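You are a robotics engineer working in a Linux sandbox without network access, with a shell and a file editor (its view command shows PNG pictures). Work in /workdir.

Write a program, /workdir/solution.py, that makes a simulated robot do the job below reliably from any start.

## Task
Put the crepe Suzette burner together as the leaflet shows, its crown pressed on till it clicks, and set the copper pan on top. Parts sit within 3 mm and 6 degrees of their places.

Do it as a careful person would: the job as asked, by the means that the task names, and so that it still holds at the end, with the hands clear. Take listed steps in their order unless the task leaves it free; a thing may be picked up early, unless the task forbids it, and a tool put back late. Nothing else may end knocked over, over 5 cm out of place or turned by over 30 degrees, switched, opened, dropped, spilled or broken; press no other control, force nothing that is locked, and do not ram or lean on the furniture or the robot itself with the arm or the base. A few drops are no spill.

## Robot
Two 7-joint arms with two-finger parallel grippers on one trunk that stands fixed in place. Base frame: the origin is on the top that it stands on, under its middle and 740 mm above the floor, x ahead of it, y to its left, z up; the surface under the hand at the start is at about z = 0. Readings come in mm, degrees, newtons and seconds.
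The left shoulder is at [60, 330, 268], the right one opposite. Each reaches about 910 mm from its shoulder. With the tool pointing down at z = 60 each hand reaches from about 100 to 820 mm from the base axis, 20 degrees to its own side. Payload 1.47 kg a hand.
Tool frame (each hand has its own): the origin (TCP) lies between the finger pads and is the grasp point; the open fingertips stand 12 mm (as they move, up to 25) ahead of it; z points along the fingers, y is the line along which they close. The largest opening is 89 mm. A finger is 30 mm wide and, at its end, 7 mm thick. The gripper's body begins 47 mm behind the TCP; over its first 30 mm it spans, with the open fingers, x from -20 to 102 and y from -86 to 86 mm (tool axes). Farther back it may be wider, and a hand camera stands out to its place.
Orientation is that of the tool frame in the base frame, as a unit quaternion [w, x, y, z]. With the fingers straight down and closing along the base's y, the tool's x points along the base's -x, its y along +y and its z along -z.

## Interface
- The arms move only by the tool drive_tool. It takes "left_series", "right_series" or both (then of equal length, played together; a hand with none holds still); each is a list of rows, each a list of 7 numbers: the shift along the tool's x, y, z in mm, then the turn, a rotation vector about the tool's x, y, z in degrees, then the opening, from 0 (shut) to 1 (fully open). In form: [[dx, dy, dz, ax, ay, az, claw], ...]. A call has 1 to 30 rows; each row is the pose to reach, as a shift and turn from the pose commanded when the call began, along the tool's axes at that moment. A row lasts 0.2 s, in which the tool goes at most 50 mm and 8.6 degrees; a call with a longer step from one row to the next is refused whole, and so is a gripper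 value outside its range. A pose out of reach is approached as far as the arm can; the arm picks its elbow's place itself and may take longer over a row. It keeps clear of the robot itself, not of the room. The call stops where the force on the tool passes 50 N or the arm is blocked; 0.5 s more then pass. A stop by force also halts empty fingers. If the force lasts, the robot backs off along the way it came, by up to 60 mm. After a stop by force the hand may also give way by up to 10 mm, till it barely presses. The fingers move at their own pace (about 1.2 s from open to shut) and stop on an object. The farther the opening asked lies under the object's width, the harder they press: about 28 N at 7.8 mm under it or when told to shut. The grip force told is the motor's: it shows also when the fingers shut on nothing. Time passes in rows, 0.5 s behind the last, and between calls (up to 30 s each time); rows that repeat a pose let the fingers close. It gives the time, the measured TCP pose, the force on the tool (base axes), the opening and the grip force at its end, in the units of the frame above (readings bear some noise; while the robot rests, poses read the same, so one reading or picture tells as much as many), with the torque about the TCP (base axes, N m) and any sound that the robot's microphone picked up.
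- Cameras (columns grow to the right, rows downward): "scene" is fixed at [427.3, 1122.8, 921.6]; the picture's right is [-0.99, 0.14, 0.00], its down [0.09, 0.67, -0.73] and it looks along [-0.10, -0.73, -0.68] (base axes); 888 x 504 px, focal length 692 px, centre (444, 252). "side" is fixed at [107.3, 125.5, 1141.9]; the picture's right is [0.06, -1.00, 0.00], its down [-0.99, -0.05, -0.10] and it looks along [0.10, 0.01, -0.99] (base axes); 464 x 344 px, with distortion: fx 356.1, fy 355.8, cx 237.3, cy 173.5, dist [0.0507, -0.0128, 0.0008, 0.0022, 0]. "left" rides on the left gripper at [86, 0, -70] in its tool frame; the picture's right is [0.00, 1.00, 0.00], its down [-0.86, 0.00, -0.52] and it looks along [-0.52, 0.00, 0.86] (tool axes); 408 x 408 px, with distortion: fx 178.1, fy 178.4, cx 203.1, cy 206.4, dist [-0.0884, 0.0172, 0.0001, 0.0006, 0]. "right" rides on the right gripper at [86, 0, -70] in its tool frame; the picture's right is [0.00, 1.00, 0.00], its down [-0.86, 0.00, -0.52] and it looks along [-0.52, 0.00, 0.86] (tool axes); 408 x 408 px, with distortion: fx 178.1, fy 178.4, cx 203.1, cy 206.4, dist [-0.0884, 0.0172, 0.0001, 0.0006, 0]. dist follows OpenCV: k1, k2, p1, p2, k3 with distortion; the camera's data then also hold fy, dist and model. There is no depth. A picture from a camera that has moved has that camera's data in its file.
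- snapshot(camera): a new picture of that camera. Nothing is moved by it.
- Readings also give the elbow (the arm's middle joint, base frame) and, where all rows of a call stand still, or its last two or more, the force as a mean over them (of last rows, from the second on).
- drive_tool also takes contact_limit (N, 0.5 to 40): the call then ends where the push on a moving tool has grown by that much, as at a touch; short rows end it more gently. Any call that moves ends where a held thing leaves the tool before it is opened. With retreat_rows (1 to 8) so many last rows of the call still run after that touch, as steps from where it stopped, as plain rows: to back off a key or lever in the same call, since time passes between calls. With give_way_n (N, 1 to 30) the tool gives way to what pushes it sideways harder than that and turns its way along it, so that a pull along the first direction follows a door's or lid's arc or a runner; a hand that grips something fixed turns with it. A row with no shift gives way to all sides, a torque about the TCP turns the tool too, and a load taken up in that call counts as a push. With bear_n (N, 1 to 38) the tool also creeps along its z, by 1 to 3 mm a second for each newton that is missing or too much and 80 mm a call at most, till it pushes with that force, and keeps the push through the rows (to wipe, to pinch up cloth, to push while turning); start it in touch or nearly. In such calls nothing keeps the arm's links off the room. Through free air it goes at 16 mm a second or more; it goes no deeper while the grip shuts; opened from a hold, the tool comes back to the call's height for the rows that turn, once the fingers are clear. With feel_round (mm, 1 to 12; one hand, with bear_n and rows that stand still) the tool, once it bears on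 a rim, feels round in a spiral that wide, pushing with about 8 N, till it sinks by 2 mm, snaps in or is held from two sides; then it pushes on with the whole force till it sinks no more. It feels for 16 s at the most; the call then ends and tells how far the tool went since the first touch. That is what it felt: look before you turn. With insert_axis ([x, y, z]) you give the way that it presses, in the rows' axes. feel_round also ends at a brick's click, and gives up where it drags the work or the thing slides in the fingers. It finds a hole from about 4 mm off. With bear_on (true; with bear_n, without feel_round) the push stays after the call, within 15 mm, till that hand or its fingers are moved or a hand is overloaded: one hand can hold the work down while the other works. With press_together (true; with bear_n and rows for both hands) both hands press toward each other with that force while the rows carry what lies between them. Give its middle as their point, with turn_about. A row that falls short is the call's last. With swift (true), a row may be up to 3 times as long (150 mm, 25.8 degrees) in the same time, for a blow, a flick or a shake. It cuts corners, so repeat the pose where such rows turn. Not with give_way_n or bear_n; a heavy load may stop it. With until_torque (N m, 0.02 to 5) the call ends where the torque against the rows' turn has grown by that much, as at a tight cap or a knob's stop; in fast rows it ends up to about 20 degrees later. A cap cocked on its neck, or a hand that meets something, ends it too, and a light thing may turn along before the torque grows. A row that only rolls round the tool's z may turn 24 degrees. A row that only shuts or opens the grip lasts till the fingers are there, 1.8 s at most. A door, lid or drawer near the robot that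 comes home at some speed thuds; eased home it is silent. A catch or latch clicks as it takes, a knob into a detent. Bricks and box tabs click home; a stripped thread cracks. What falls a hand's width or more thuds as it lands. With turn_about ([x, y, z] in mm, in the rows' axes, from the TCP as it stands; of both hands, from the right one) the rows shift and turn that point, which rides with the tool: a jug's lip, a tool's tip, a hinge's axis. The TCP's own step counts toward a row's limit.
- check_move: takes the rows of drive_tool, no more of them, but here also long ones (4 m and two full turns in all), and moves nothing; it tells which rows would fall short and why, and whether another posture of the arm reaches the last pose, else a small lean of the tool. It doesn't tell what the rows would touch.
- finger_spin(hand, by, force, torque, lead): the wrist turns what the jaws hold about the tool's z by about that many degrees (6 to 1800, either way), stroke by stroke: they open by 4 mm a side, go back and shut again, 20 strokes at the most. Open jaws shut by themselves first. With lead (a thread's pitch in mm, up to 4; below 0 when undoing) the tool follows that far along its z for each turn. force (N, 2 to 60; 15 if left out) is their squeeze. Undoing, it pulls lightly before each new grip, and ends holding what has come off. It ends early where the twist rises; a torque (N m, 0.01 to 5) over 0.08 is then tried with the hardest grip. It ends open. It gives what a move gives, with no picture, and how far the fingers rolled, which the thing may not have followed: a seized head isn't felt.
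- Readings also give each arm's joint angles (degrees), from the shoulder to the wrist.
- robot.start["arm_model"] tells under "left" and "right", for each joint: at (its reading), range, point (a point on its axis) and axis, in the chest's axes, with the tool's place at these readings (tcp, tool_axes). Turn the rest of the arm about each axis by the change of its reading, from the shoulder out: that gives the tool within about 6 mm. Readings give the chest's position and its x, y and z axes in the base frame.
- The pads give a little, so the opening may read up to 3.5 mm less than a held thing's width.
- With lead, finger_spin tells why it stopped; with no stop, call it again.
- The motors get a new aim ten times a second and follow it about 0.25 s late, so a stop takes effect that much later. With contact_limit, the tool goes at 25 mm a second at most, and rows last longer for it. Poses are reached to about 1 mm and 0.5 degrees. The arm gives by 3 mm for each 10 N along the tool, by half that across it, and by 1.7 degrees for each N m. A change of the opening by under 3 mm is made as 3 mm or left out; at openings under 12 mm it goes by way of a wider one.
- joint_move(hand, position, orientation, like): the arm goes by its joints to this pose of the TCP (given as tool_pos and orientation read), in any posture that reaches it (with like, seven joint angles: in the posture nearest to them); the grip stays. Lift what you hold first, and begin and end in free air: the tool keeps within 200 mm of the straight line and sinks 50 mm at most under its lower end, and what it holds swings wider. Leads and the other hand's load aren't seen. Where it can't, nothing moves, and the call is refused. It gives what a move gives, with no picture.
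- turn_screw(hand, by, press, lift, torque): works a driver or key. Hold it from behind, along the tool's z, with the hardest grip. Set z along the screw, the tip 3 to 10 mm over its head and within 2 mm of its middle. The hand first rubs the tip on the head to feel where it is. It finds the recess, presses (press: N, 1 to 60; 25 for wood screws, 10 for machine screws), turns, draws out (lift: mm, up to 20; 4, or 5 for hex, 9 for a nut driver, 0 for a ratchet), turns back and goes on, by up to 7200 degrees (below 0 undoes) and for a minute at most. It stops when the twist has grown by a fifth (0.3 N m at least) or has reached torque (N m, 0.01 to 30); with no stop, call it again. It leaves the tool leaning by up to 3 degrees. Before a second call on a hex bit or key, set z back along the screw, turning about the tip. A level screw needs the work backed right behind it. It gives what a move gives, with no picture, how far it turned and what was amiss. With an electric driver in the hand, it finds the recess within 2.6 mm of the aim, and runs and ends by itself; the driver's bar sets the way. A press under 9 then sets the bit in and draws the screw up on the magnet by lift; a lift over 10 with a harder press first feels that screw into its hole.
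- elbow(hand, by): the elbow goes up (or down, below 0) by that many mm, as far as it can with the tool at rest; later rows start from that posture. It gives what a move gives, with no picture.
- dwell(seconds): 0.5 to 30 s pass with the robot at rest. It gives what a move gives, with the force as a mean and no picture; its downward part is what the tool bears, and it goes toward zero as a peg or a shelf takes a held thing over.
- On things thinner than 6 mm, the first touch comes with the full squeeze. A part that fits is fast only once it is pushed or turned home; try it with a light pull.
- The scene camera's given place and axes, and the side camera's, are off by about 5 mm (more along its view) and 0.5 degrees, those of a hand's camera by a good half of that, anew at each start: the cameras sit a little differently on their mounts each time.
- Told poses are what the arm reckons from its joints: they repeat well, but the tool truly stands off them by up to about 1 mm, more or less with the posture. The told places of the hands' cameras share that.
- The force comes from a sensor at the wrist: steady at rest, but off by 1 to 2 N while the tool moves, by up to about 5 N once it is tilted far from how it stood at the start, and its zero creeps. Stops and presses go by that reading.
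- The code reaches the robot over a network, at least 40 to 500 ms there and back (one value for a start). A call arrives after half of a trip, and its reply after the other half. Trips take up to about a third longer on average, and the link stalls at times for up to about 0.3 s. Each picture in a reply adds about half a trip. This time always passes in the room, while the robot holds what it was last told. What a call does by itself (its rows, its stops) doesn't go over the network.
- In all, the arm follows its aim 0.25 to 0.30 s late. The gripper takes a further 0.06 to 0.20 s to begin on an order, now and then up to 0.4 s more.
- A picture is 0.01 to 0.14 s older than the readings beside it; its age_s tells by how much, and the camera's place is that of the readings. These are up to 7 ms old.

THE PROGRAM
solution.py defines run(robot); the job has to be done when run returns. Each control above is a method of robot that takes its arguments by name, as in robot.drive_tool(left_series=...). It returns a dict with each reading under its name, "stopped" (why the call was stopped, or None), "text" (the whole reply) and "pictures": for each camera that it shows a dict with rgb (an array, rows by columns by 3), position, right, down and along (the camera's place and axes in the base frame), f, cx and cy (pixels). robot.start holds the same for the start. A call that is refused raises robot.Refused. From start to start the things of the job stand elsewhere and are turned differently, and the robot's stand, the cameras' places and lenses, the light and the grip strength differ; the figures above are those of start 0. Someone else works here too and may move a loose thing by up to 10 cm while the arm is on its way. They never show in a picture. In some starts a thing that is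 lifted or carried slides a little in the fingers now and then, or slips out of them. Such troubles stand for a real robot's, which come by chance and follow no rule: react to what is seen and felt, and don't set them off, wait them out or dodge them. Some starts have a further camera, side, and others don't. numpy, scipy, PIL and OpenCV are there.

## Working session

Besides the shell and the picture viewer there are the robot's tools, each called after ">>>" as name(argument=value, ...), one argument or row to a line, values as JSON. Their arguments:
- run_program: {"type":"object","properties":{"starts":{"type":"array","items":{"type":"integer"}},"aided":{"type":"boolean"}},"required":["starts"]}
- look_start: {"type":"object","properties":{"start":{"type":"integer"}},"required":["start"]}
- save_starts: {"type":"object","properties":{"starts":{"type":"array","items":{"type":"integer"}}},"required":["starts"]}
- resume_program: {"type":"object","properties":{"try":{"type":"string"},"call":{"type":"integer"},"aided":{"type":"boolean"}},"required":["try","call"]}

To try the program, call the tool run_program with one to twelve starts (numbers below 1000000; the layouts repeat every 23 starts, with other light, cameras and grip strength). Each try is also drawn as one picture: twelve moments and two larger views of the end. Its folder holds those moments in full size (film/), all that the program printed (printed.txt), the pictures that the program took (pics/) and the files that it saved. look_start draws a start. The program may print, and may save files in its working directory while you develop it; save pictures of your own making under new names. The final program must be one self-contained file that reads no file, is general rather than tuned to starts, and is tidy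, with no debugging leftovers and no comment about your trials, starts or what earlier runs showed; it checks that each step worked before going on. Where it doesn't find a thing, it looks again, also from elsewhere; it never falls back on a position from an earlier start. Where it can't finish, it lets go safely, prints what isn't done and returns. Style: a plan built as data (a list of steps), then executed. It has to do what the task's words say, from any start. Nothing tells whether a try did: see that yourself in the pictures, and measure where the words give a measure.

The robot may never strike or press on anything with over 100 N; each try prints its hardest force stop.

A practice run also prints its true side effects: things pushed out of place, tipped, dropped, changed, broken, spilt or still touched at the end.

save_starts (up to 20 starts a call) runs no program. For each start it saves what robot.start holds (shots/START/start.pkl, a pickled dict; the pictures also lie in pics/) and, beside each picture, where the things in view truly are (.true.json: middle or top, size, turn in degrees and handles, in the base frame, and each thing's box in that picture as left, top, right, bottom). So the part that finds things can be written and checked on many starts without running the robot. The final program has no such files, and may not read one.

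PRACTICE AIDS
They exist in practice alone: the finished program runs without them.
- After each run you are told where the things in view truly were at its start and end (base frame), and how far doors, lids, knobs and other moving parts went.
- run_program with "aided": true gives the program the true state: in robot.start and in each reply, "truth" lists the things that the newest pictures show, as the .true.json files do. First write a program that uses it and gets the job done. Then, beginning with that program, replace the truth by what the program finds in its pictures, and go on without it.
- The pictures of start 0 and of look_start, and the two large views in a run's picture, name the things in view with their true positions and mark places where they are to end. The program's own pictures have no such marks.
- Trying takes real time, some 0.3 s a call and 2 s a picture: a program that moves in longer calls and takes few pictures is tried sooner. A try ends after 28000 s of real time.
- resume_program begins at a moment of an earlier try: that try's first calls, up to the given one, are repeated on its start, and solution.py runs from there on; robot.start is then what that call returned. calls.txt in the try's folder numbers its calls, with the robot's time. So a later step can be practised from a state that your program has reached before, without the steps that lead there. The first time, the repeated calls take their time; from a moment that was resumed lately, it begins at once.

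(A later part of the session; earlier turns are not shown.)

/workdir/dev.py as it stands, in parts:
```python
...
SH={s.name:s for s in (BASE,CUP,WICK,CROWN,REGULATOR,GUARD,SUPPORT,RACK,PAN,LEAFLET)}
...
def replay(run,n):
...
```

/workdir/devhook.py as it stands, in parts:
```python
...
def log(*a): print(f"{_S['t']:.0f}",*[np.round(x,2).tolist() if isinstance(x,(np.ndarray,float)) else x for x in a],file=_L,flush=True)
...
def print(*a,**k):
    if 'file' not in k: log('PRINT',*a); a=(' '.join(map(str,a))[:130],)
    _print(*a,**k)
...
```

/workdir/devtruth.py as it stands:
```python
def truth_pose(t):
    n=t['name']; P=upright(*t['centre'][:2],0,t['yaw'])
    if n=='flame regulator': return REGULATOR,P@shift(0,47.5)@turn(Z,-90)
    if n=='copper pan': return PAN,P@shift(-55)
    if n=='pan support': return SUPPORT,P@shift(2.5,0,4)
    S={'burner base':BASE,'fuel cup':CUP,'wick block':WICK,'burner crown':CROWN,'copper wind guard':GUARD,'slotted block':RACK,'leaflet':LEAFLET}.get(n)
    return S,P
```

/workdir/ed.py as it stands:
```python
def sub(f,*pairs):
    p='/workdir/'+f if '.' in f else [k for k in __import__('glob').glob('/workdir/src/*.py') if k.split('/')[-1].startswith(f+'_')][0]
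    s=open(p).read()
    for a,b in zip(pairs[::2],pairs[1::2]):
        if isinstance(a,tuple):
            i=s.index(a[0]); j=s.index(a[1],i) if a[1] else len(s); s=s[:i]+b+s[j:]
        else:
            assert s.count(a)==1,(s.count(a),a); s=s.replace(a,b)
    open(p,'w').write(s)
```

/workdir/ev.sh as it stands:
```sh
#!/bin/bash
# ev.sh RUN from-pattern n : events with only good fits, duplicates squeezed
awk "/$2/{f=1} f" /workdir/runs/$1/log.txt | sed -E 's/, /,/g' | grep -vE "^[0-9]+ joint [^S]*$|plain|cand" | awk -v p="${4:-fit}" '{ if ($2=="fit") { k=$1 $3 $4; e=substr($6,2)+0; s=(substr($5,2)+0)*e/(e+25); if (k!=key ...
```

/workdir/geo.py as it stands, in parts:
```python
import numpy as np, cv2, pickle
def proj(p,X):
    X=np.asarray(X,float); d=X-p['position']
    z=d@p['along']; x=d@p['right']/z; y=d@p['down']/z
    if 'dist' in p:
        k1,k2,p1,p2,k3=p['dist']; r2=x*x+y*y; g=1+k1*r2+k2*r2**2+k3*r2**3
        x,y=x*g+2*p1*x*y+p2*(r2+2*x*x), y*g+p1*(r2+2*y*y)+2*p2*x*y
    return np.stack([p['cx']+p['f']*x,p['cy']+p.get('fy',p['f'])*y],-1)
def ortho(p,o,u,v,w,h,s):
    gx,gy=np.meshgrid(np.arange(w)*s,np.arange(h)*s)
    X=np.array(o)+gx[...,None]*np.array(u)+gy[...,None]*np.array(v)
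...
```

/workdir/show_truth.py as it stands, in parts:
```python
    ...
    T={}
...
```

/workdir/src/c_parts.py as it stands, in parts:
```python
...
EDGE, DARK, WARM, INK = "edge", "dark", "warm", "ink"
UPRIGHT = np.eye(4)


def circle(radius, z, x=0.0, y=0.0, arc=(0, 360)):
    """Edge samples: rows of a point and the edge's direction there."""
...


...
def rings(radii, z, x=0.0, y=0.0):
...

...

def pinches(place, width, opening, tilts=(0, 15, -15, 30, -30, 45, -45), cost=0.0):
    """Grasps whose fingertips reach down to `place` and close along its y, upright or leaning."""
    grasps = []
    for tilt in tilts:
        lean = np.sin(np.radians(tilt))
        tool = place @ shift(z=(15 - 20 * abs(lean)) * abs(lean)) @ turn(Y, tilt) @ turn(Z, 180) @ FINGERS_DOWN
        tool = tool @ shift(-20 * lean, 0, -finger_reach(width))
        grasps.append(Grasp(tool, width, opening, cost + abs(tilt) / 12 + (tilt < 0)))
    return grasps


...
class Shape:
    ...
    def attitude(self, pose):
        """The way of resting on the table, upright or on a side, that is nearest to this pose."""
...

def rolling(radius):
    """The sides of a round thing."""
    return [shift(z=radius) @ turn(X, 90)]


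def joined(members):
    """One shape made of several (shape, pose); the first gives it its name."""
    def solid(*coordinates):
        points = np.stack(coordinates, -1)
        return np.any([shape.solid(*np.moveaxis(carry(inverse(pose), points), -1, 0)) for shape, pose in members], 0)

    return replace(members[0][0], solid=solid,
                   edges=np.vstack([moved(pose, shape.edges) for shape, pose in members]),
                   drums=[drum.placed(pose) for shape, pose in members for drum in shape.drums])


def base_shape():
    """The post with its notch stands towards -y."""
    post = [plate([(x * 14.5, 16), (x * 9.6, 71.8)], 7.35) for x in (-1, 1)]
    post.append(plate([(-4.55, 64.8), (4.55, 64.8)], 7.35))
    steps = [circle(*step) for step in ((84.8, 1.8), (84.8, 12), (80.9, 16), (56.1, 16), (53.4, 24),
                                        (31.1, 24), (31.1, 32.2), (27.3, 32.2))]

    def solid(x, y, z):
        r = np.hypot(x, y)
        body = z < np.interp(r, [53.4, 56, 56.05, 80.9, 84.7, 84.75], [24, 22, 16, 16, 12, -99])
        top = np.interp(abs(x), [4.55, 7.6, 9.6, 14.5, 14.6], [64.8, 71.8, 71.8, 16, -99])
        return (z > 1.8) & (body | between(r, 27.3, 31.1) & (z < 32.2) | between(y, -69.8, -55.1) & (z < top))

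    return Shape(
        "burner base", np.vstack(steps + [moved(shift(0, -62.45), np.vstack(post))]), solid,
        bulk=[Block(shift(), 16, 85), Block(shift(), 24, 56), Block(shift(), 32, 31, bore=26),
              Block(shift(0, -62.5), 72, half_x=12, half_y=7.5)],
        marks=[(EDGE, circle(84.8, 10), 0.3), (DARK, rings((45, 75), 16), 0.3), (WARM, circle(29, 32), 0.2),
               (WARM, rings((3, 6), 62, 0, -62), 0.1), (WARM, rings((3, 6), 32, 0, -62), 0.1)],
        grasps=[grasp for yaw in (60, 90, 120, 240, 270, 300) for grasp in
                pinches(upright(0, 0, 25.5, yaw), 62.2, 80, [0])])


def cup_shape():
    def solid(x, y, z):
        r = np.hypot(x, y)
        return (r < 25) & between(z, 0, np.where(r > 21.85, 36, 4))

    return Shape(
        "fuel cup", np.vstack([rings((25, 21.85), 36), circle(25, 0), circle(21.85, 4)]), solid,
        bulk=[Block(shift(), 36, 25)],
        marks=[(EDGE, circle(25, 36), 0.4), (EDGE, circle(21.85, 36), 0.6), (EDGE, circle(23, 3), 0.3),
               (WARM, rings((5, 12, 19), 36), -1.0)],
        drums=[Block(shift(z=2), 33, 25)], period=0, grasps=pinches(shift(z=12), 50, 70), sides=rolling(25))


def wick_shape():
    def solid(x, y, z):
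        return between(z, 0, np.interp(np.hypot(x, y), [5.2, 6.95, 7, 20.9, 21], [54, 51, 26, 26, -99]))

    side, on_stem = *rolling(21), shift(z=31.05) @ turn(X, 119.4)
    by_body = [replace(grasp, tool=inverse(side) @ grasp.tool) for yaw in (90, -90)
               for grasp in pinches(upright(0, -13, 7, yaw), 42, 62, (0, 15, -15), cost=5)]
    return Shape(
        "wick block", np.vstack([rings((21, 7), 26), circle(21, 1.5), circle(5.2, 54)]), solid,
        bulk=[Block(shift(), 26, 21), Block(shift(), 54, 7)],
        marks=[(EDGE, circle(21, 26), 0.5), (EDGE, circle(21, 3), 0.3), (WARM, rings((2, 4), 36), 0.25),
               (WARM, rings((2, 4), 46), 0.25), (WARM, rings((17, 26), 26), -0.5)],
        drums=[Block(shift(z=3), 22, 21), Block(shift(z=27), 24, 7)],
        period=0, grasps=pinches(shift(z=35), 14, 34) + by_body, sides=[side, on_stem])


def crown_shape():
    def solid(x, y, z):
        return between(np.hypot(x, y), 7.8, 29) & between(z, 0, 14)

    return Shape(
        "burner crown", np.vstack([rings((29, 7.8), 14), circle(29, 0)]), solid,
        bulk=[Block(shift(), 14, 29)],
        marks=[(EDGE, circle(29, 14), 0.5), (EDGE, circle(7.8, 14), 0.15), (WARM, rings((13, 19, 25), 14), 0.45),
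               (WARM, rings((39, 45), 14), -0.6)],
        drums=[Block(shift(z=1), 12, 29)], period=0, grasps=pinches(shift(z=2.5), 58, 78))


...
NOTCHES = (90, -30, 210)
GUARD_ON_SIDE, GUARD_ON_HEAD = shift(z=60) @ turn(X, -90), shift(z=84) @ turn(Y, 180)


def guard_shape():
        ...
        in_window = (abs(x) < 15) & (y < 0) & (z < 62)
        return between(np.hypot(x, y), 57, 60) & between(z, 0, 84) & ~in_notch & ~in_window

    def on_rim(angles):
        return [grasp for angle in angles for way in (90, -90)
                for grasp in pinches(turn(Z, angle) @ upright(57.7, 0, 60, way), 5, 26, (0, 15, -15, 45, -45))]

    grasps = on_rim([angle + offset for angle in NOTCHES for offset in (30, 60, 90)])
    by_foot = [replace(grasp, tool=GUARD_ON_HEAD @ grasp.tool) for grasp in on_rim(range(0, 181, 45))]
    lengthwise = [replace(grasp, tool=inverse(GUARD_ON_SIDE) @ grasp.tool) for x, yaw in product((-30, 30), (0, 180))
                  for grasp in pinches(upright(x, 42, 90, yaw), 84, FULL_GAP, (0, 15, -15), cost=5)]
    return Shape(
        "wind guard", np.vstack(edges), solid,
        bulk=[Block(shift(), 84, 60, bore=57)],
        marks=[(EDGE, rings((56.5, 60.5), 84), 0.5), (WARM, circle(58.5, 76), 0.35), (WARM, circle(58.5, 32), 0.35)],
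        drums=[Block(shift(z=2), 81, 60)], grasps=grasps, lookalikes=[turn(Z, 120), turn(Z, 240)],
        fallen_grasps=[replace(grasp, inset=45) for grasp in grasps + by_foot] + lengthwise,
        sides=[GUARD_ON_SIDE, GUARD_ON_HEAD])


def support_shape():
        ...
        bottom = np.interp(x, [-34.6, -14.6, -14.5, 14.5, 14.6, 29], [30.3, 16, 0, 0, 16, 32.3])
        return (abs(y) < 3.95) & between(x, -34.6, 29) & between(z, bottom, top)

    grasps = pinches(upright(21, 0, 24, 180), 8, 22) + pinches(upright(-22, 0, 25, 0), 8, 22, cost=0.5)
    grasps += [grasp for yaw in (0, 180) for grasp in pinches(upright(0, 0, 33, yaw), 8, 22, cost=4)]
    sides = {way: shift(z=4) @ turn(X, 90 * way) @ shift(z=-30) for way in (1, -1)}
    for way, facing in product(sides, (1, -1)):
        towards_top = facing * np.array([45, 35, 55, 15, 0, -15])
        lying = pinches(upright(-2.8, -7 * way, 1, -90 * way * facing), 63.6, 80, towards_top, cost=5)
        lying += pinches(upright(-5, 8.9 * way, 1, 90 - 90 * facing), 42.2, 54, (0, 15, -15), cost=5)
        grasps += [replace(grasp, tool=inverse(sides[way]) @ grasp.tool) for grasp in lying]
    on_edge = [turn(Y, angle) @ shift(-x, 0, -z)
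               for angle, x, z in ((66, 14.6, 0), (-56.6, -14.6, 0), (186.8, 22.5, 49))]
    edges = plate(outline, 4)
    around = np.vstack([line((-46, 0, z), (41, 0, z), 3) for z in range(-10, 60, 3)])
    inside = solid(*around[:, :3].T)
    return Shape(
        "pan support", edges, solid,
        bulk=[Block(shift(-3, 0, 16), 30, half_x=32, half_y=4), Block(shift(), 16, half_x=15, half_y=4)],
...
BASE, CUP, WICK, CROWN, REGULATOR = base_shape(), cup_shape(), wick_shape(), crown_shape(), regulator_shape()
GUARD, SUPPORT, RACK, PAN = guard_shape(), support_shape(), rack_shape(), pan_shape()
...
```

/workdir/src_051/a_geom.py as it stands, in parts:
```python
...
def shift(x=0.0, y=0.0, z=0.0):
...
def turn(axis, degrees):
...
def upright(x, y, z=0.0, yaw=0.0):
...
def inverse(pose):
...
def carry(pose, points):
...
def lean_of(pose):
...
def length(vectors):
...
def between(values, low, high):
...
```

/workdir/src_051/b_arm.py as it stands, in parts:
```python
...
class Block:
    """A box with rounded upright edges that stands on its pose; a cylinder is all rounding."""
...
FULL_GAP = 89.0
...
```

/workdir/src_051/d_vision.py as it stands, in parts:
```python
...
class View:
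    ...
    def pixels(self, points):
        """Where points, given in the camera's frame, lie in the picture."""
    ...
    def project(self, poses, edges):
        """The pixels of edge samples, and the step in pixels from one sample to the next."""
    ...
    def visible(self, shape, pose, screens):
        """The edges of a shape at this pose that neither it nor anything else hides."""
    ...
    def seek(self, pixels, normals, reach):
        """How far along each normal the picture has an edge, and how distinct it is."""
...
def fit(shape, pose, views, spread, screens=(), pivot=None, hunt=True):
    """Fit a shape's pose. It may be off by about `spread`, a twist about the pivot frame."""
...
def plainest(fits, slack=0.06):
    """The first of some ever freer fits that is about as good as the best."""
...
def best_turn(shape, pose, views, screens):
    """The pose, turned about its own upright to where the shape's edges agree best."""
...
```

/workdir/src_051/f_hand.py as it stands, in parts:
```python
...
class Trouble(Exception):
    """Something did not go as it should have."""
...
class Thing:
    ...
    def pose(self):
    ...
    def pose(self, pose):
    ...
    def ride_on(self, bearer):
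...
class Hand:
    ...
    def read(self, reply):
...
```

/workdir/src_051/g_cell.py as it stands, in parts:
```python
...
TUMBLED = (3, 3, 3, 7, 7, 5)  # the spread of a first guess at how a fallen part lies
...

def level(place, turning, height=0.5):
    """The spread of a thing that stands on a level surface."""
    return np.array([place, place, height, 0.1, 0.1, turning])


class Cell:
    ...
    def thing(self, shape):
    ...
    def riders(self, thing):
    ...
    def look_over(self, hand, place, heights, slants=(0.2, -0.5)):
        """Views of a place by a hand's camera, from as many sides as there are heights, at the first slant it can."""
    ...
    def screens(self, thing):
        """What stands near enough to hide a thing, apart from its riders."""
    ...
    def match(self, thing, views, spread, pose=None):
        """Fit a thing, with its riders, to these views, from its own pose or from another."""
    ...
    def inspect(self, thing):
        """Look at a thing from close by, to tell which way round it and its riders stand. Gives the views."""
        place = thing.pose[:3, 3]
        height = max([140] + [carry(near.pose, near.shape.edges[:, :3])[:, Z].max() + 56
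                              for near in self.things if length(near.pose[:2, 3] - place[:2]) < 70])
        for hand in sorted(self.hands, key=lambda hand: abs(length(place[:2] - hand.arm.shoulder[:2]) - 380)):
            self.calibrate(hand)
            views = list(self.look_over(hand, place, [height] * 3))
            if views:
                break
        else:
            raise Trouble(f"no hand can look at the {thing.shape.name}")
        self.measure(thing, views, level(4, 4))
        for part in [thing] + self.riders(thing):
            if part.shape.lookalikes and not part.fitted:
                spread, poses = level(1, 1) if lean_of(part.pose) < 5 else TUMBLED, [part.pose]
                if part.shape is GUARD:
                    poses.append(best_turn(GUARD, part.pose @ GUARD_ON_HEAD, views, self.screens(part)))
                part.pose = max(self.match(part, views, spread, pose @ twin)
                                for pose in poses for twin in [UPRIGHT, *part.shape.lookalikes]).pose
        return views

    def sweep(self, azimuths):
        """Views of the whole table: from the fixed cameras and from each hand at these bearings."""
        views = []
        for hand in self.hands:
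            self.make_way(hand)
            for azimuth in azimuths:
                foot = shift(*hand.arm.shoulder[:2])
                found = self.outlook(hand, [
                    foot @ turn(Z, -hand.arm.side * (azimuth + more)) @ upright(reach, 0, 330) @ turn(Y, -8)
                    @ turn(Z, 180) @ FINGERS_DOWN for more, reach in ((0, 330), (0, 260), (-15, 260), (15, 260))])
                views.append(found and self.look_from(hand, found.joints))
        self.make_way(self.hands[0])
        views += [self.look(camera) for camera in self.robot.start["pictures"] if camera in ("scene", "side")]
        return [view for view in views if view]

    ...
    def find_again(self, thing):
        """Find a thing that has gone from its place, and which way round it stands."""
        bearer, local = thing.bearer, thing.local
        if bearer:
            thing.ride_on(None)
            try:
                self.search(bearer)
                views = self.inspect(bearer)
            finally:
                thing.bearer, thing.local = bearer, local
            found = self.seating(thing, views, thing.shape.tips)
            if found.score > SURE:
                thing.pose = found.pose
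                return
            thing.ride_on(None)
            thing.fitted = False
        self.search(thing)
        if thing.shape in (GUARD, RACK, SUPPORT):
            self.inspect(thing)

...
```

View /workdir/sheet.png

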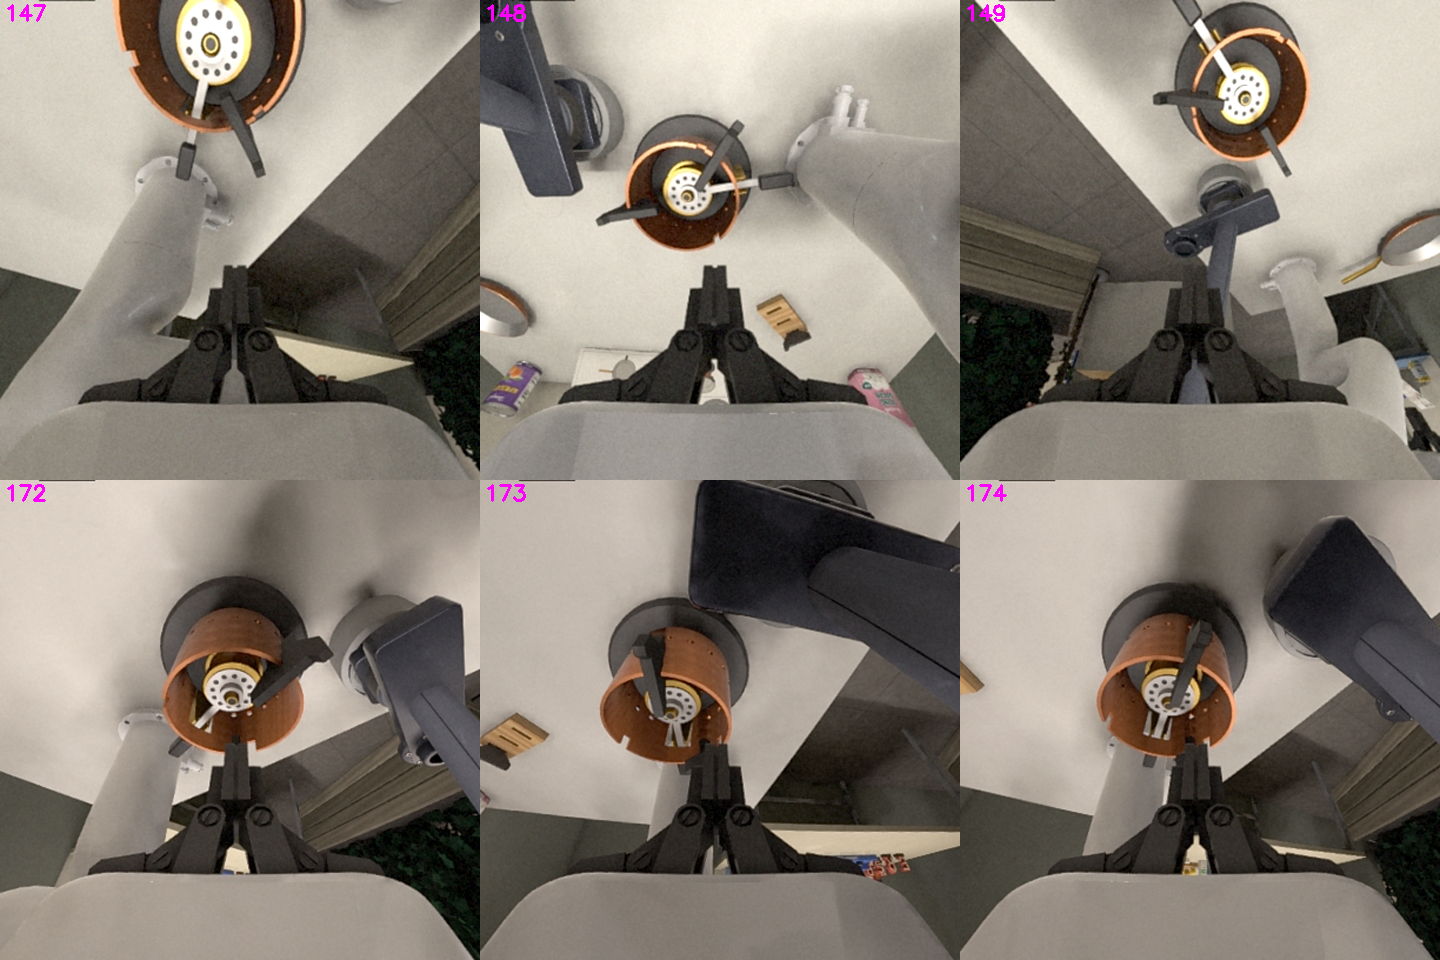

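```bash
cd /workdir; python - <<'E'
from ed import sub
sub('g','''        place = thing.pose[:3, 3]
        height = max([140]''','''        place, views = thing.pose[:3, 3], []
        height = max([140]''','''            views = list(self.look_over(hand, place, [height] * 3))
            if views:
                break
        else:
            raise Trouble(f"no hand can look at the {thing.shape.name}")
''','''            views += self.look_over(hand, place, [height] * 3)
            if self.match(thing, views, level(4, 4)).extent > 100:
                break
''')
E
./ev.sh 052_start203 "DROP pan support" 62 | grep -v "drive l [^S]*$"; echo; ./ev.sh 052_start207 "DROP burner crown" 110 | grep -v "drive . [^S]*$" | cut -c1-100 | head -60
```

```text
531 DROP pan support [8.15,-58.39,130.61]
532 drive r [96.3,57.7,178.4] F [0,0,0] gap 24 
534 drive r [96.3,57.7,178.4] F [0,1,0] gap 0 N21 
534 PRINT set pan support 1 in its notch: the pan support is not where it was
539 fit base v[102,103] s0.64 e2057 err[-0.7 -0.8 z0.0/0 y118.8 t0.1/0]
576 fit base v[104,105,106] s0.59 e3741 err[-0.2 -1.5 z0.2/0 y0.1 t0.2/0]
576 fit support v[104,105,106] s0.65 e168 err[3 -20.1 z82.2/53 y-0.2 t56.0/56]
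584 fit base v[107] s0.66 e1042 err[-0.2 -2 z0/0 y0 t0.1/0]
584 fit base v[108] s0.64 e1235 err[-0.7 -1.5 z0.7/0 y0.1 t0.1/0]
584 fit support v[107,108] s0.60 e118 err[3.6 -19.6 z82.6/53 y0.9 t55.9/56]
584 MISFIT support [-0.64,-2.45,12.04] err[3.6 -19.8 z82.2/53 y0.4 t56.1/56] err[-0.2 -1.5 z0.2/0 y0.1 t0.2/0]
584 SITS support False [2.3,-1.1,12,1.2,-56,-1.1]
592 fit base v[109,110] s0.67 e2304 err[0 -1.8 z0/0 y0.2 t0.1/0]
632 fit base v[111,112,113] s0.59 e3656 err[-0.4 -2.4 z-0.5/0 y0.1 t0.1/0]
632 fit support v[111,112,113] s0.67 e165 err[2.9 -21.3 z80.4/53 y0.4 t55.9/56]
632 PRINT set pan support 1 in its notch: the pan support does not sit right
632 ===== see whether the fitted parts still sit right
650 fit base v[114,115,116] s0.51 e3741 err[-0.3 -1.8 z-0.1/0 y-0.2 t0.0/0]
650 fit support v[114,115,116] s0.59 e171 err[3.5 -20.2 z81.9/53 y-0.6 t56.3/56]
650 fit regulator v[114,115,116] s0.71 e1056 err[0.3 -1.1 z64.5/64 y0 t0.7/0]
650 SITS regulator True [4.1,0.4,-0.3,0,0,0.1]
650 fit guard v[114,115,116] s0.75 e1294 err[-0.2 -1.2 z15.6/16 y-0.1 t0.4/0]
650 SITS guard True [0.6,0,-0.2,-0.1,0,-1]
650 --- choice left cost 17.99 grasp 6 tilt 45.0
666 fit base v[117] s0.60 e1319 err[-2 -2.1 z0.1/0 y-0.7 t0.1/0]
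670 fit support v[118] s0.60 e55 err[4.1 -19.9 z82.3/53 y0.3 t56.3/56]
670 fit support v[117,118] s0.44 e130 err[4.1 -20.1 z82.2/53 y0.3 t56.4/56]
674 fit support v[119] s0.63 e14 err[5.7 -24.1 z83.9/53 y-1 t60.2/56]
674 held z 83.11 off [-0.1,0.3,-0.6,-0.4,-1,0.1]
676 fit support v[120] s0.58 e17 err[4 -20 z111.5/82 y-0.2 t56.7/56]
676 held z 111.68 off [-0.1,0.5,-0.6,-0.2,-1,-0.2]
683 REFUSED joint_move left [9,30,81,119,-15,102,-157] it found no way there; nothing moved
685 REFUSED joint_move left [9,30,81,119,-15,102,-157] it found no way there; nothing moved
688 fit support v[121] s0.75 e58 err[0.1 2.2 z128.0/130 y0.2 t4.8/1]
688 held z 130.56 off [-0.1,0.8,-0.6,0,-1,-0.2]
688 fit base v[121] s0.62 e959 err[-1 -1.8 z0.3/0 y0 t0.1/0]
691 fit support v[122] s0.68 e75 err[-2.3 -1 z107.4/107 y0.4 t3.7/1]
691 held z 107.06 off [-0.1,1.1,-0.6,0.3,-1,-0.3]
691 fit base v[122] s0.60 e1104 err[-0.9 -1.8 z0.3/0 y0 t0.1/0]
695 drive l [97.8,50.3,120.9] F [1,0,0] gap 7.7 N26 STOP stopped in row 16 (left hand): the force on the tool changed 
695 fit support v[123] s0.73 e53 err[-0.7 3.6 z66.4/69 y0.6 t5.4/1]
695 held z 69.75 off [0,1.3,-0.6,0.4,-1,-0.4]
700 fit base v[124] s0.61 e1100 err[-1 -1 z0.7/0 y0 t0.1/0]
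700 fit base v[125] s0.63 e884 err[-1.5 -1.2 z0.8/0 y-0.1 t0.0/0]
700 fit support v[124,125] s0.73 e204 err[-0.8 4 z55.5/67 y0.3 t4.5/6]
700 MISFIT support [-1.33,2.73,-0.3] err[0 0.1 z70.0/67 y0.5 t0.1/6] err[-0.9 -1.8 z0.3/0 y0 t0.1/0]
700 SITS support False [-2.9,-0.8,-0.3,0,-0.1,-0.5]
708 fit base v[126,127] s0.66 e2447 err[-1.1 -1.2 z0.1/0 y-0.2 t0.1/0]
754 fit base v[128,129,130] s0.62 e3429 err[0 -1.2 z-0.1/0 y0.2 t0.1/0]
754 fit support v[128,129,130] s0.82 e334 err[1.5 -4.2 z69.7/67 y0.5 t5.5/6]
754 PRINT set pan support 1 in its notch: the pan support does not sit right
754 ===== see whether the fitted parts still sit right

180 DROP burner crown [13.88,13.75,120.37]
183 PRINT set the crown over the stem: the burner crown is not where it was
189 fit crown v[40,41] s0.60 e129 err[0.8 -0.5 z-0.1/-6 y0 t0.0/154]
196 fit crown v[40,41,42] s0.54 e239 err[-1.2 -1.3 z4.7/-6 y0 t7.1/154]
218 fit base v[43] s0.87 e528 err[2.4 -0.7 z1.4/0 y0 t0.0/0]
225 fit base v[44] s0.79 e954 err[-0.2 1.2 z1.6/0 y0.1 t0.6/0]
236 fit base v[45] s0.72 e743 err[1.3 -2.3 z1.8/0 y0.3 t0.1/0]
242 fit base v[46] s0.86 e588 err[1.9 0.8 z1.4/0 y0.4 t0.4/0]
249 fit base v[47] s0.76 e505 err[2.6 -1.1 z2.3/0 y-0.1 t0.3/0]
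249 mount [-2.32,0.3,2.03,0.19,0.09,0.21] score 0.69 err[0.9 -0.3 z0.0/0 y-0.3 t0.1/0]
260 fit crown v[48,49] s0.57 e120 err[1.4 -1.2 z0.1/-6 y0 t0.0/154]
265 fit crown v[48,49,50] s0.75 e276 err[-0.3 -3.5 z10.7/-6 y0 t25.3/154]
265 --- choice right cost 2.69 grasp 1 tilt 15.0
278 fit crown v[51] s0.74 e106 err[-0.9 -2.3 z10.3/-6 y0 t24.6/154]
278 fit base v[51] s0.82 e1086 err[0.9 -0.4 z0.5/0 y-0.3 t0.0/0]
278 fit regulator v[51] s0.00 e0 err[0.4 -0.1 z0.0/0 y0.7 t0.0/0]
283 fit crown v[52] s0.82 e138 err[-1 -2 z11.1/-6 y0 t25.1/154]
283 fit crown v[51,52] s0.77 e244 err[-0.9 -2.4 z11.5/-6 y0 t25.2/154]
288 fit crown v[53] s0.68 e139 err[-0.9 -2.5 z12.1/-5 y0 t25.5/154]
288 held z 11.97 off [0.5,-0.3,-0.1,-0.3,0.5,-0.1]
291 fit crown v[54] s0.85 e125 err[-0.7 -2.3 z39.4/22 y0 t25.5/154]
291 held z 39.47 off [0.5,-0.4,-0.1,-0.5,0.5,0]
299 fit crown v[55] s0.79 e135 err[0.1 -0.6 z112.4/112 y0 t0.3/180]
299 held z 112.56 off [0.5,-0.4,-0.1,-0.6,0.6,-0.1]
299 fit base v[55] s0.68 e809 err[0.8 -0.2 z0.5/0 y-0.2 t0.0/0]
302 fit crown v[56] s0.84 e127 err[0.4 0.1 z88.7/88 y0 t0.2/180]
302 held z 88.86 off [0.5,-0.4,-0.1,-0.7,0.6,-0.1]
302 fit base v[56] s0.73 e696 err[0.9 -0.2 z0.6/0 y-0.4 t0.1/0]
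306 drive r [194.4,186.9,86.4] F [0,0,0] gap 57.6 N27 STOP stopped in row 13 (right hand): the force
306 fit crown v[57] s0.83 e119 err[0.5 0.1 z60.2/60 y0 t0.3/180]
306 held z 60.26 off [0.5,-0.4,-0.1,-0.6,0.6,0.1]
310 drive r [194.2,187,86.3] F [0,0,0] gap 57.6 N27 STOP stopped in row 4 (right hand): the force on
310 fit crown v[58] s0.80 e123 err[0 -0.6 z60.3/60 y0 t0.2/180]
310 held z 60.38 off [0.5,-0.4,-0.1,-0.6,0.6,0.1]
313 drive r [194.9,185.1,86.3] F [0,0,0] gap 57.6 N28 STOP stopped in row 4 (right hand): the force 
313 fit crown v[59] s0.77 e129 err[0.6 -0.5 z60.1/60 y0 t0.2/180]
313 held z 60.2 off [0.5,-0.4,-0.1,-0.6,0.6,0.1]
317 drive r [195.7,185.7,86] F [0,0,0] gap 57.6 N28 STOP stopped in row 5 (right hand): the force on
317 fit crown v[60] s0.77 e127 err[0.5 -0.2 z60.2/60 y0 t0.2/180]
317 held z 60.23 off [0.5,-0.4,-0.1,-0.6,0.6,0.2]
321 drive r [193.2,186.6,86.4] F [0,0,-1] gap 57.6 N28 STOP stopped in row 5 (right hand): the force
321 fit crown v[61] s0.77 e130 err[0 -0.2 z59.9/60 y0 t0.3/180]
321 held z 59.89 off [0.5,-0.4,-0.1,-0.6,0.6,0.2]
325 drive r [196.3,187.2,86.1] F [0,0,0] gap 57.6 N28 STOP stopped in row 4 (right hand): the force 
325 fit crown v[62] s0.77 e125 err[0.5 -0.9 z60.0/60 y0 t0.2/180]
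325 held z 60.03 off [0.4,-0.4,-0.1,-0.6,0.6,0.1]
329 drive r [192,185.9,85.9] F [1,0,0] gap 57.6 N27 STOP stopped in row 4 (right hand): the force on
329 fit crown v[63] s0.85 e118 err[0.9 0.1 z60.3/60 y0 t0.1/180]
329 held z 60.22 off [0.4,-0.4,-0.2,-0.6,0.6,0.1]
332 drive r [193.6,187.9,86] F [0,0,0] gap 57.6 N28 STOP stopped in row 4 (right hand): the force on
332 fit crown v[64] s0.80 e127 err[0.4 0 z60.3/60 y0 t0.3/180]
332 held z 60.27 off [0.4,-0.4,-0.2,-0.6,0.6,0.1]
336 drive r [194.7,184.3,86.1] F [0,0,-1] gap 57.6 N28 STOP stopped in row 4 (right hand): the force
336 fit crown v[65] s0.79 e127 err[0.6 -0.4 z60.0/60 y0 t0.3/180]
336 held z 59.97 off [0.4,-0.4,-0.2,-0.7,0.6,0.2]
340 drive r [197.2,187,86.3] F [-2,0,0] gap 57.6 N28 STOP stopped in row 4 (right hand): the force o
340 fit crown v[66] s0.78 e129 err[-0.5 -0.2 z60.4/60 y0 t0.4/179]
340 held z 60.33 off [0.4,-0.4,-0.2,-0.7,0.6,0.2]
344 drive r [191.4,186,86] F [1,0,0] gap 57.6 N28 STOP stopped in row 5 (right hand): the force on t
344 fit crown v[67] s0.87 e122 err[0 -0.6 z60.1/60 y0 t0.2/180]
```

```bash
cd /workdir; ./ev.sh 052_start207 "DROP burner crown" 400 | grep -E "PRINT|=====|DONE|HEARD|choice" | head -24; grep "fit crown" runs/052_start207/log.txt | awk '{print $1,$(NF-1)}' | sed 's/t.*\///' | uniq -f1 | tr '\n' ' '; cat > sv3.py <<'E'
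exec(open('dev.py').read())
ims=[]
for a in sys.argv[2:]:
    run,n=a.split(':'); c,v=replay(run,int(n)); S=SH[sys.argv[1]]; P=c.thing(S).pose
    uv=v.pixels(carry(inverse(v.pose)@P,S.edges[:,:3])); m=uv.mean(0); r=(uv.max(0)-uv.min(0)).max()*.7+4
    im=cv2.getRectSubPix(v.rgb,(int(2*r),int(2*r)),tuple(map(float,m))); im=cv2.resize((255*np.clip(im/235.,0,1)**.8).astype(np.uint8),(360,360),interpolation=cv2.INTER_CUBIC); cv2.putText(im,a[4:],(4,16),0,.5,(255,0,255),1); ims.append(im)
while len(ims)%4: ims.append(0*ims[0])
cv2.imwrite('sheet.png',np.vstack([np.hstack(ims[i:i+4]) for i in range(0,len(ims),4)])[...,::-1])
E
grep "held z" -B1 runs/052_start204/log.txt | grep "fit crown" | head -2 | cut -c1-60
```

```text
183 PRINT set the crown over the stem: the burner crown is not where it was
265 --- choice right cost 2.69 grasp 1 tilt 15.0
369 PRINT set the crown over the stem: the burner crown does not go in
369 --- choice left cost 2.91 grasp 1 tilt 15.0
468 PRINT set the crown over the stem: the burner crown does not go in
468 --- choice right cost 6.25 grasp 2 tilt 15.0
573 PRINT set the crown over the stem: the burner crown does not go in
573 --- choice left cost 6.33 grasp 3 tilt 30.0
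663 PRINT set the crown over the stem: the burner crown is not where it was
678 --- choice right cost 9.95 grasp 3 tilt 30.0
771 PRINT set the crown over the stem: the burner crown is not where it was
777 --- choice left cost 11.41 grasp 2 tilt 15.0
28 0] 189 154] 299 180] 340 179] 344 180] 401 179] 404 180] 412 179] 464 180] 529 179] 533 180] 544 178] 549 180] 565 179] 568 180] 718 175] 723 180] 746 179] 750 180] 757 179] 761 180] 777 0] 
```

```bash
cd /workdir; ./ev.sh 052_start207 "^74[0-9] " 60 | cut -c1-110 | head -48;  grep "fit crown" runs/052_start204/log.txt | grep -oE "v\[[0-9]+\]" | uniq | tr '\n' ' '
```

```text
740 drive r [197.6,187.5,91.6] F [-1,0,-1] gap 57 N27 
742 drive r [196.9,188.5,87.5] F [0,-1,1] gap 57 N27 STOP stopped in row 4 (right hand): the force on the tool
742 fit crown v[144] s0.73 e118 err[0.2 -0.9 z60.5/60 y0 t0.3/180]
742 held z 60.21 off [0.3,-0.2,-0.5,0.1,-2.2,0.1]
744 drive r [192.7,185.6,91.5] F [0,0,-1] gap 57 N27 
746 drive r [192.9,185.9,87.7] F [0,-1,1] gap 57 N27 STOP stopped in row 4 (right hand): the force on the tool
746 fit crown v[145] s0.80 e107 err[0.7 -0.4 z60.5/60 y0 t0.3/179]
746 held z 60.32 off [0.2,-0.2,-0.5,0.2,-2.2,0.2]
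748 drive r [194.6,189.1,91.6] F [0,0,-1] gap 57 N27 
750 drive r [194.7,189.7,87.6] F [0,-1,0] gap 57 N27 STOP stopped in row 4 (right hand): the force on the tool
750 fit crown v[146] s0.75 e115 err[-0.2 -0.6 z60.3/60 y0 t0.1/180]
750 held z 60.13 off [0.2,-0.2,-0.5,0.3,-2.2,0.2]
752 drive r [195.7,184.9,91.3] F [0,0,0] gap 57 N27 
753 drive r [196.1,185.4,87.6] F [0,0,0] gap 57 N27 STOP stopped in row 5 (right hand): the force on the tool 
753 fit crown v[147] s0.77 e117 err[0.1 -1 z60.6/60 y0 t0.3/180]
753 held z 60.4 off [0.2,-0.2,-0.5,0.1,-2.2,0]
756 drive r [198.6,189.3,91.5] F [0,-1,-1] gap 57 N27 
757 drive r [198.3,188.7,87.9] F [-2,-2,2] gap 57 N27 STOP stopped in row 4 (right hand): the force on the too
757 fit crown v[148] s0.77 e117 err[-0.3 -0.8 z60.6/60 y0 t1.2/179]
757 held z 60.5 off [0.6,-0.2,-0.7,0.2,-2.9,0]
759 drive r [192.3,185.7,91.8] F [0,0,-1] gap 57 N26 
761 drive r [191.4,186.5,87.3] F [0,-1,0] gap 57 N27 STOP stopped in row 4 (right hand): the force on the tool
761 fit crown v[149] s0.76 e112 err[0.6 -1 z60.2/60 y0 t0.2/180]
761 held z 60.1 off [0.6,-0.2,-0.7,0,-2.9,0.2]
764 drive r [191.1,185.9,140.4] F [0,0,-1] gap 57 N27 
771 joint r [392.1,320.7,138.6] F [0,0,-1] gap 20.8 q [59,44,-1,75,29,44,115] dq 0.65 STOP stopped (right hand
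771 PRINT set the crown over the stem: the burner crown is not where it was
777 fit crown v[150,151] s0.98 e148 err[1 -0.6 z0/0 y0 t0.1/0]
777 --- choice left cost 11.41 grasp 2 tilt 15.0
785 drive l [562.5,329.8,435.7] F [0,0,0] gap 78.4 
788 fit crown v[152] s0.89 e118 err[0.8 -0.8 z-0.1/0 y0 t0.0/0]
788 fit base v[152] s0.85 e21 err[0.4 -2.8 z-0.3/0 y-7 t0.1/0]
788 fit block v[152] s0.62 e764 err[-0.6 -0.8 z-0.6/0 y0.3 t0.1/0]
788 fit regulator v[152] s0.66 e36 err[2.4 -1.3 z-0.1/0 y1.3 t0.0/0]
792 drive l [411.3,312.7,71] F [0,0,0] gap 78.4 
792 fit crown v[153] s0.88 e153 err[0.9 -1 z-0.3/0 y0 t0.0/0]
792 fit crown v[152,153] s0.90 e270 err[0.9 -0.9 z-0.2/0 y0 t0.0/0]
795 drive l [411.9,312.2,26.6] F [0,0,0] gap 78.4 
797 drive l [411.6,312.3,26.6] F [0,0,0] gap 57.6 N28 
797 fit crown v[154] s0.85 e123 err[0.6 -1.4 z-0.2/0 y0 t0.4/0]
797 held z -0.25 off [-0.3,0.5,0.4,-0.5,0.1,-0.1]
799 drive l [411.4,311.4,54.5] F [0,0,0] gap 57.6 N27 
799 fit crown v[155] s0.87 e139 err[0.5 -0.9 z27.5/28 y0 t0.3/0]
799 held z 27.45 off [-0.3,0.4,0.4,-0.5,0.1,-0.1]
806 fit crown v[156] s0.82 e124 err[0.5 -0.9 z112.4/113 y0 t0.3/0]
806 held z 112.46 off [-0.3,0.6,0.4,-0.2,0.1,0.1]
806 fit base v[156] s0.81 e597 err[0.7 -0.3 z-0.5/0 y0 t0.0/0]
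809 drive l [193.8,187.2,114.8] F [0,0,0] gap 57.6 N27 
v[50] v[51] v[52] v[53] v[54] v[55] v[56] 
```

```bash
cd /workdir; python sv3.py "burner crown" 052_start207:52 052_start207:54 052_start207:56 052_start207:51 052_start207:153 052_start207:155 052_start204:51 052_start204:53
```

```text
(no output)
```

View /workdir/sheet.png

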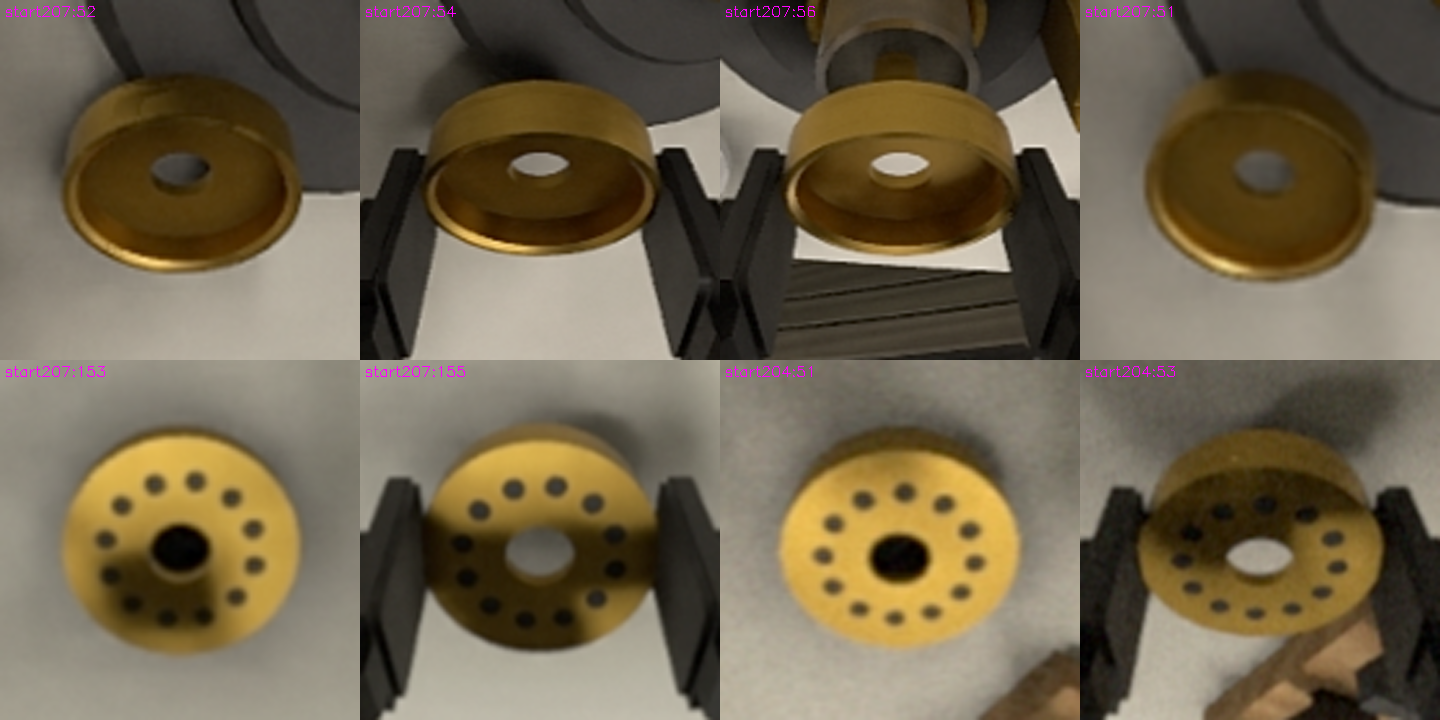

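```bash
cd /workdir; cat > cr.py <<'E'
exec(open('dev.py').read())
H=shift(z=14)@turn(X,180)
V=[replay('052_start207',n) for n in (52,54,55,56,57,142)]
def solid_of(r,d): return lambda x,y,z: between(np.hypot(x,y),7.8,29)&between(z,np.where(np.hypot(x,y)<r,d,0),14)
P=[fit(CROWN,c.thing(CROWN).pose,[v],(1,1,1,1,1,0)).pose@H for c,v in V]
def sc(E,r,d):
    S=replace(CROWN,edges=E,solid=solid_of(r,d),drums=()); o=[]
    for (c,v),p in zip(V,P):
        e=v.visible(S,p,()); 
        if len(e)<3: continue
        uv,st=v.project(inverse(v.pose)@p,e); n=st[:,::-1]*(1,-1)/length(st)[:,None]; off,dd=v.seek(uv,n,1.25); o.append((dd*(abs(off)<.5)).mean())
    return round(float(np.mean(o)),2)
print('rim',[(r,sc(circle(r,0),r,10)) for r in np.arange(23,28,.5)])
print('hole',[(d,sc(circle(7.8,d),25.5,d)) for d in np.arange(5,13,1.)])
print('corner',[(d,sc(circle(25.5,d),25.5,d)) for d in np.arange(5,13,1.)])
E
python cr.py
```

```text
rim [(np.float64(23.0), 0.23), (np.float64(23.5), 0.16), (np.float64(24.0), 0.13), (np.float64(24.5), 0.11), (np.float64(25.0), 0.08), (np.float64(25.5), 0.12), (np.float64(26.0), 0.19), (np.float64(26.5), 0.28), (np.float64(27.0), 0.53), (np.float64(27.5), 0.17)]
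hole [(np.float64(5.0), 0.05), (np.float64(6.0), 0.06), (np.float64(7.0), 0.02), (np.float64(8.0), 0.04), (np.float64(9.0), 0.07), (np.float64(10.0), 0.6), (np.float64(11.0), 0.14), (np.float64(12.0), 0.11)]
corner [(np.float64(5.0), 0.01), (np.float64(6.0), 0.01), (np.float64(7.0), 0.01), (np.float64(8.0), 0.03), (np.float64(9.0), 0.0), (np.float64(10.0), 0.4), (np.float64(11.0), 0.04), (np.float64(12.0), 0.01)]
```

```bash
cd /workdir; python - <<'E'
from ed import sub
sub('c',('def rolling(radius):','def joined('),'''def on_side(radius):
    return shift(z=radius) @ turn(X, -90)


def on_head(height):
    return shift(z=height) @ turn(Y, 180)


def regrasped(attitude, grasps, cost=5.0):
    """These grasps, given on the table, for a part that lies there in another attitude."""
    return [replace(grasp, tool=inverse(attitude) @ grasp.tool, cost=grasp.cost + cost) for grasp in grasps]


''',
'''    return Shape(
        "fuel cup",''','''    grasps = pinches(shift(z=12), 50, 70)
    return Shape(
        "fuel cup",''',
'''        drums=[Block(shift(z=2), 33, 25)], period=0, grasps=pinches(shift(z=12), 50, 70), sides=rolling(25))''',
'''        drums=[Block(shift(z=2), 33, 25)], period=0,
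        grasps=grasps + regrasped(on_head(36), grasps), sides=[on_side(25), on_head(36)])''',
('''    side, on_stem = *rolling(21)''','''    return Shape(
        "wick block"'''),'''    on_stem = shift(z=31.05) @ turn(X, -119.4)
    by_body = [grasp for yaw in (90, -90) for grasp in pinches(upright(0, 13, 7, yaw), 42, 62, (0, 15, -15))]
''',
'''        period=0, grasps=pinches(shift(z=35), 14, 34) + by_body, sides=[side, on_stem])''',
'''        period=0, grasps=pinches(shift(z=35), 14, 34) + regrasped(on_side(21), by_body), sides=[on_side(21), on_stem])''',
'''        return between(np.hypot(x, y), 7.8, 29) & between(z, 0, 14)

''','''        r = np.hypot(x, y)
        return between(r, 7.8, 29) & between(z, 10 * (r < 25.5), 14)

    grasps = pinches(shift(z=2.5), 58, 78, (*TILTS, 60, -60))
''',
'''np.vstack([rings((29, 7.8), 14), circle(29, 0)]), solid''','''np.vstack([rings((29, 7.8), 14), circle(7.8, 10), circle(29, 0)]), solid''',
'''        drums=[Block(shift(z=1), 12, 29)], period=0, grasps=pinches(shift(z=2.5), 58, 78))''',
'''        drums=[Block(shift(z=1), 12, 29)], period=0,
        grasps=grasps + regrasped(on_head(14), grasps), sides=[on_side(29), on_head(14)])''',
'''tilts=(0, 15, -15, 30, -30, 45, -45), cost''','''tilts=TILTS, cost''',
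'''UPRIGHT = np.eye(4)
''','''UPRIGHT = np.eye(4)
TILTS = (0, 15, -15, 30, -30, 45, -45)
''',
'''GUARD_ON_SIDE, GUARD_ON_HEAD = shift(z=60) @ turn(X, -90), shift(z=84) @ turn(Y, 180)
''','',
('''    by_foot = [replace''','''    return Shape(
        "wind guard"'''),'''    level_in = [replace(grasp, inset=45) for grasp in grasps + regrasped(on_head(84), on_rim(range(0, 181, 45)), 0)]
    lengthwise = [grasp for x, yaw in product((-30, 30), (0, 180))
                  for grasp in pinches(upright(x, 42, 90, yaw), 84, FULL_GAP, (0, 15, -15))]
''',
'''        fallen_grasps=[replace(grasp, inset=45) for grasp in grasps + by_foot] + lengthwise,
        sides=[GUARD_ON_SIDE, GUARD_ON_HEAD])''','''        fallen_grasps=level_in + regrasped(on_side(60), lengthwise), sides=[on_side(60), on_head(84)])''',
'''63.6, 80, towards_top, cost=5)''','''63.6, 80, towards_top)''',
'''42.2, 54, (0, 15, -15), cost=5)''','''42.2, 54, (0, 15, -15))''',
'''        grasps += [replace(grasp, tool=inverse(sides[way]) @ grasp.tool) for grasp in lying]''','''        grasps += regrasped(sides[way], lying)''')
sub('g',('''        for part in [thing] + self.riders(thing):
            if part.shape.lookalikes''','''    def sweep('''),'''        for part in [thing] + self.riders(thing):
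            if part.shape in TWO_FACED and not part.fitted:
                part.pose = self.way_round(part, views)
        return views

    def way_round(self, part, views):
        """The pose, among those that look alike, that the views bear out. In doubt it is the more upright one."""
        spread = level(1, 1) if lean_of(part.pose) < 5 else TUMBLED
        poses = [part.pose] + [best_turn(part.shape, part.pose @ side, views, self.screens(part))
                               for side in part.shape.sides if lean_of(side) > 179]
        return plainest([max(self.match(part, views, spread, pose @ twin) for twin in [UPRIGHT, *part.shape.lookalikes])
                         for pose in sorted(poses, key=lean_of)], 0.04).pose

''',
'''        if thing.shape in (GUARD, RACK, SUPPORT):''','''        if thing.shape in (RACK, *TWO_FACED):''',
'''

def level(place''','''TWO_FACED = (CUP, CROWN, GUARD, SUPPORT)  # from afar it does not show which way round these stand


def level(place''')
E
sed -i 's/level_in/along_axis/g' src/c_parts.py; awk 'length>120{print FILENAME": "FNR}' src/*.py; sed -n 15,24p src/g_cell.py
cat > cr.py <<'E'
exec(open('dev.py').read())
def test(run,ns,S):
    R=[replay(run,n) for n in ns]; c=R[-1][0]; V=[v for _,v in R]; p=c.thing(S); p.ride_on(None)
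    H=S.sides[-1]; a=c.match(p,V,level(1,1) if lean_of(p.pose)<5 else TUMBLED); b=c.match(p,V,level(1,1) if lean_of(p.pose)<5 else TUMBLED,p.pose@H)
    print(run,ns,S.name,f'{a.score:.2f}/{a.extent:.0f} flip {b.score:.2f}/{b.extent:.0f}','lean',round(lean_of(c.way_round(p,V))))
test('052_start207',(51,52),CROWN); test('052_start207',(48,49,50,51),CROWN); test('052_start207',(152,153),CROWN); test('052_start204',(50,51),CROWN)
for r in ('052_start200','052_start202','052_start205','052_start206'):
    L=open(f'runs/{r}/log.txt').read(); import re
    for nm,S in(('cup',CUP),('crown',CROWN)):
        m=[m for m in re.findall(rf'fit {nm} v\[(\d+), (\d+)\] s0\.[6-9].*z-?0\.\d/0',L)]
        test(r,tuple(map(int,m[-1])),S)
E
python cr.py
```

```text
PROMISING, LEAD = 0.6, 0.15   # from afar a fit is believed with this promise and this lead over the next
WINDOWS = sorted(product((0, 100, -100), repeat=2), key=length)  # where around its last place a part may have fallen
TUMBLED = (3, 3, 3, 7, 7, 5)  # the spread of a first guess at how a fallen part lies
ASKEW = [(3, 3, 4, 4, 4, 4), (9, 9, 12, 9, 9, 9)]  # spreads of a part that may not have gone into its place
TWO_FACED = (CUP, CROWN, GUARD, SUPPORT)  # from afar it does not show which way round these stand


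def level(place, turning, height=0.5):
    """The spread of a thing that stands on a level surface."""
    return np.array([place, place, height, 0.1, 0.1, turning])
052_start207 (51, 52) burner crown 0.70/258 flip 0.87/267 lean 155
052_start207 (48, 49, 50, 51) burner crown 0.70/410 flip 0.85/413 lean 155
052_start207 (152, 153) burner crown 0.90/292 flip 0.76/282 lean 0
052_start204 (50, 51) burner crown 0.87/309 flip 0.74/298 lean 0
052_start200 (18, 19) fuel cup 0.84/402 flip 0.83/232 lean 0
052_start200 (36, 37) burner crown 0.84/304 flip 0.73/296 lean 0
052_start202 (17, 18) fuel cup 0.80/407 flip 0.75/236 lean 0
052_start202 (35, 36) burner crown 0.93/306 flip 0.76/299 lean 0
052_start205 (18, 19) fuel cup 0.84/407 flip 0.79/249 lean 0
052_start205 (40, 41) burner crown 0.90/297 flip 0.76/286 lean 0
052_start206 (31, 32) fuel cup 0.62/372 flip 0.73/224 lean 180
052_start206 (49, 50) burner crown 0.90/306 flip 0.78/295 lean 0
```

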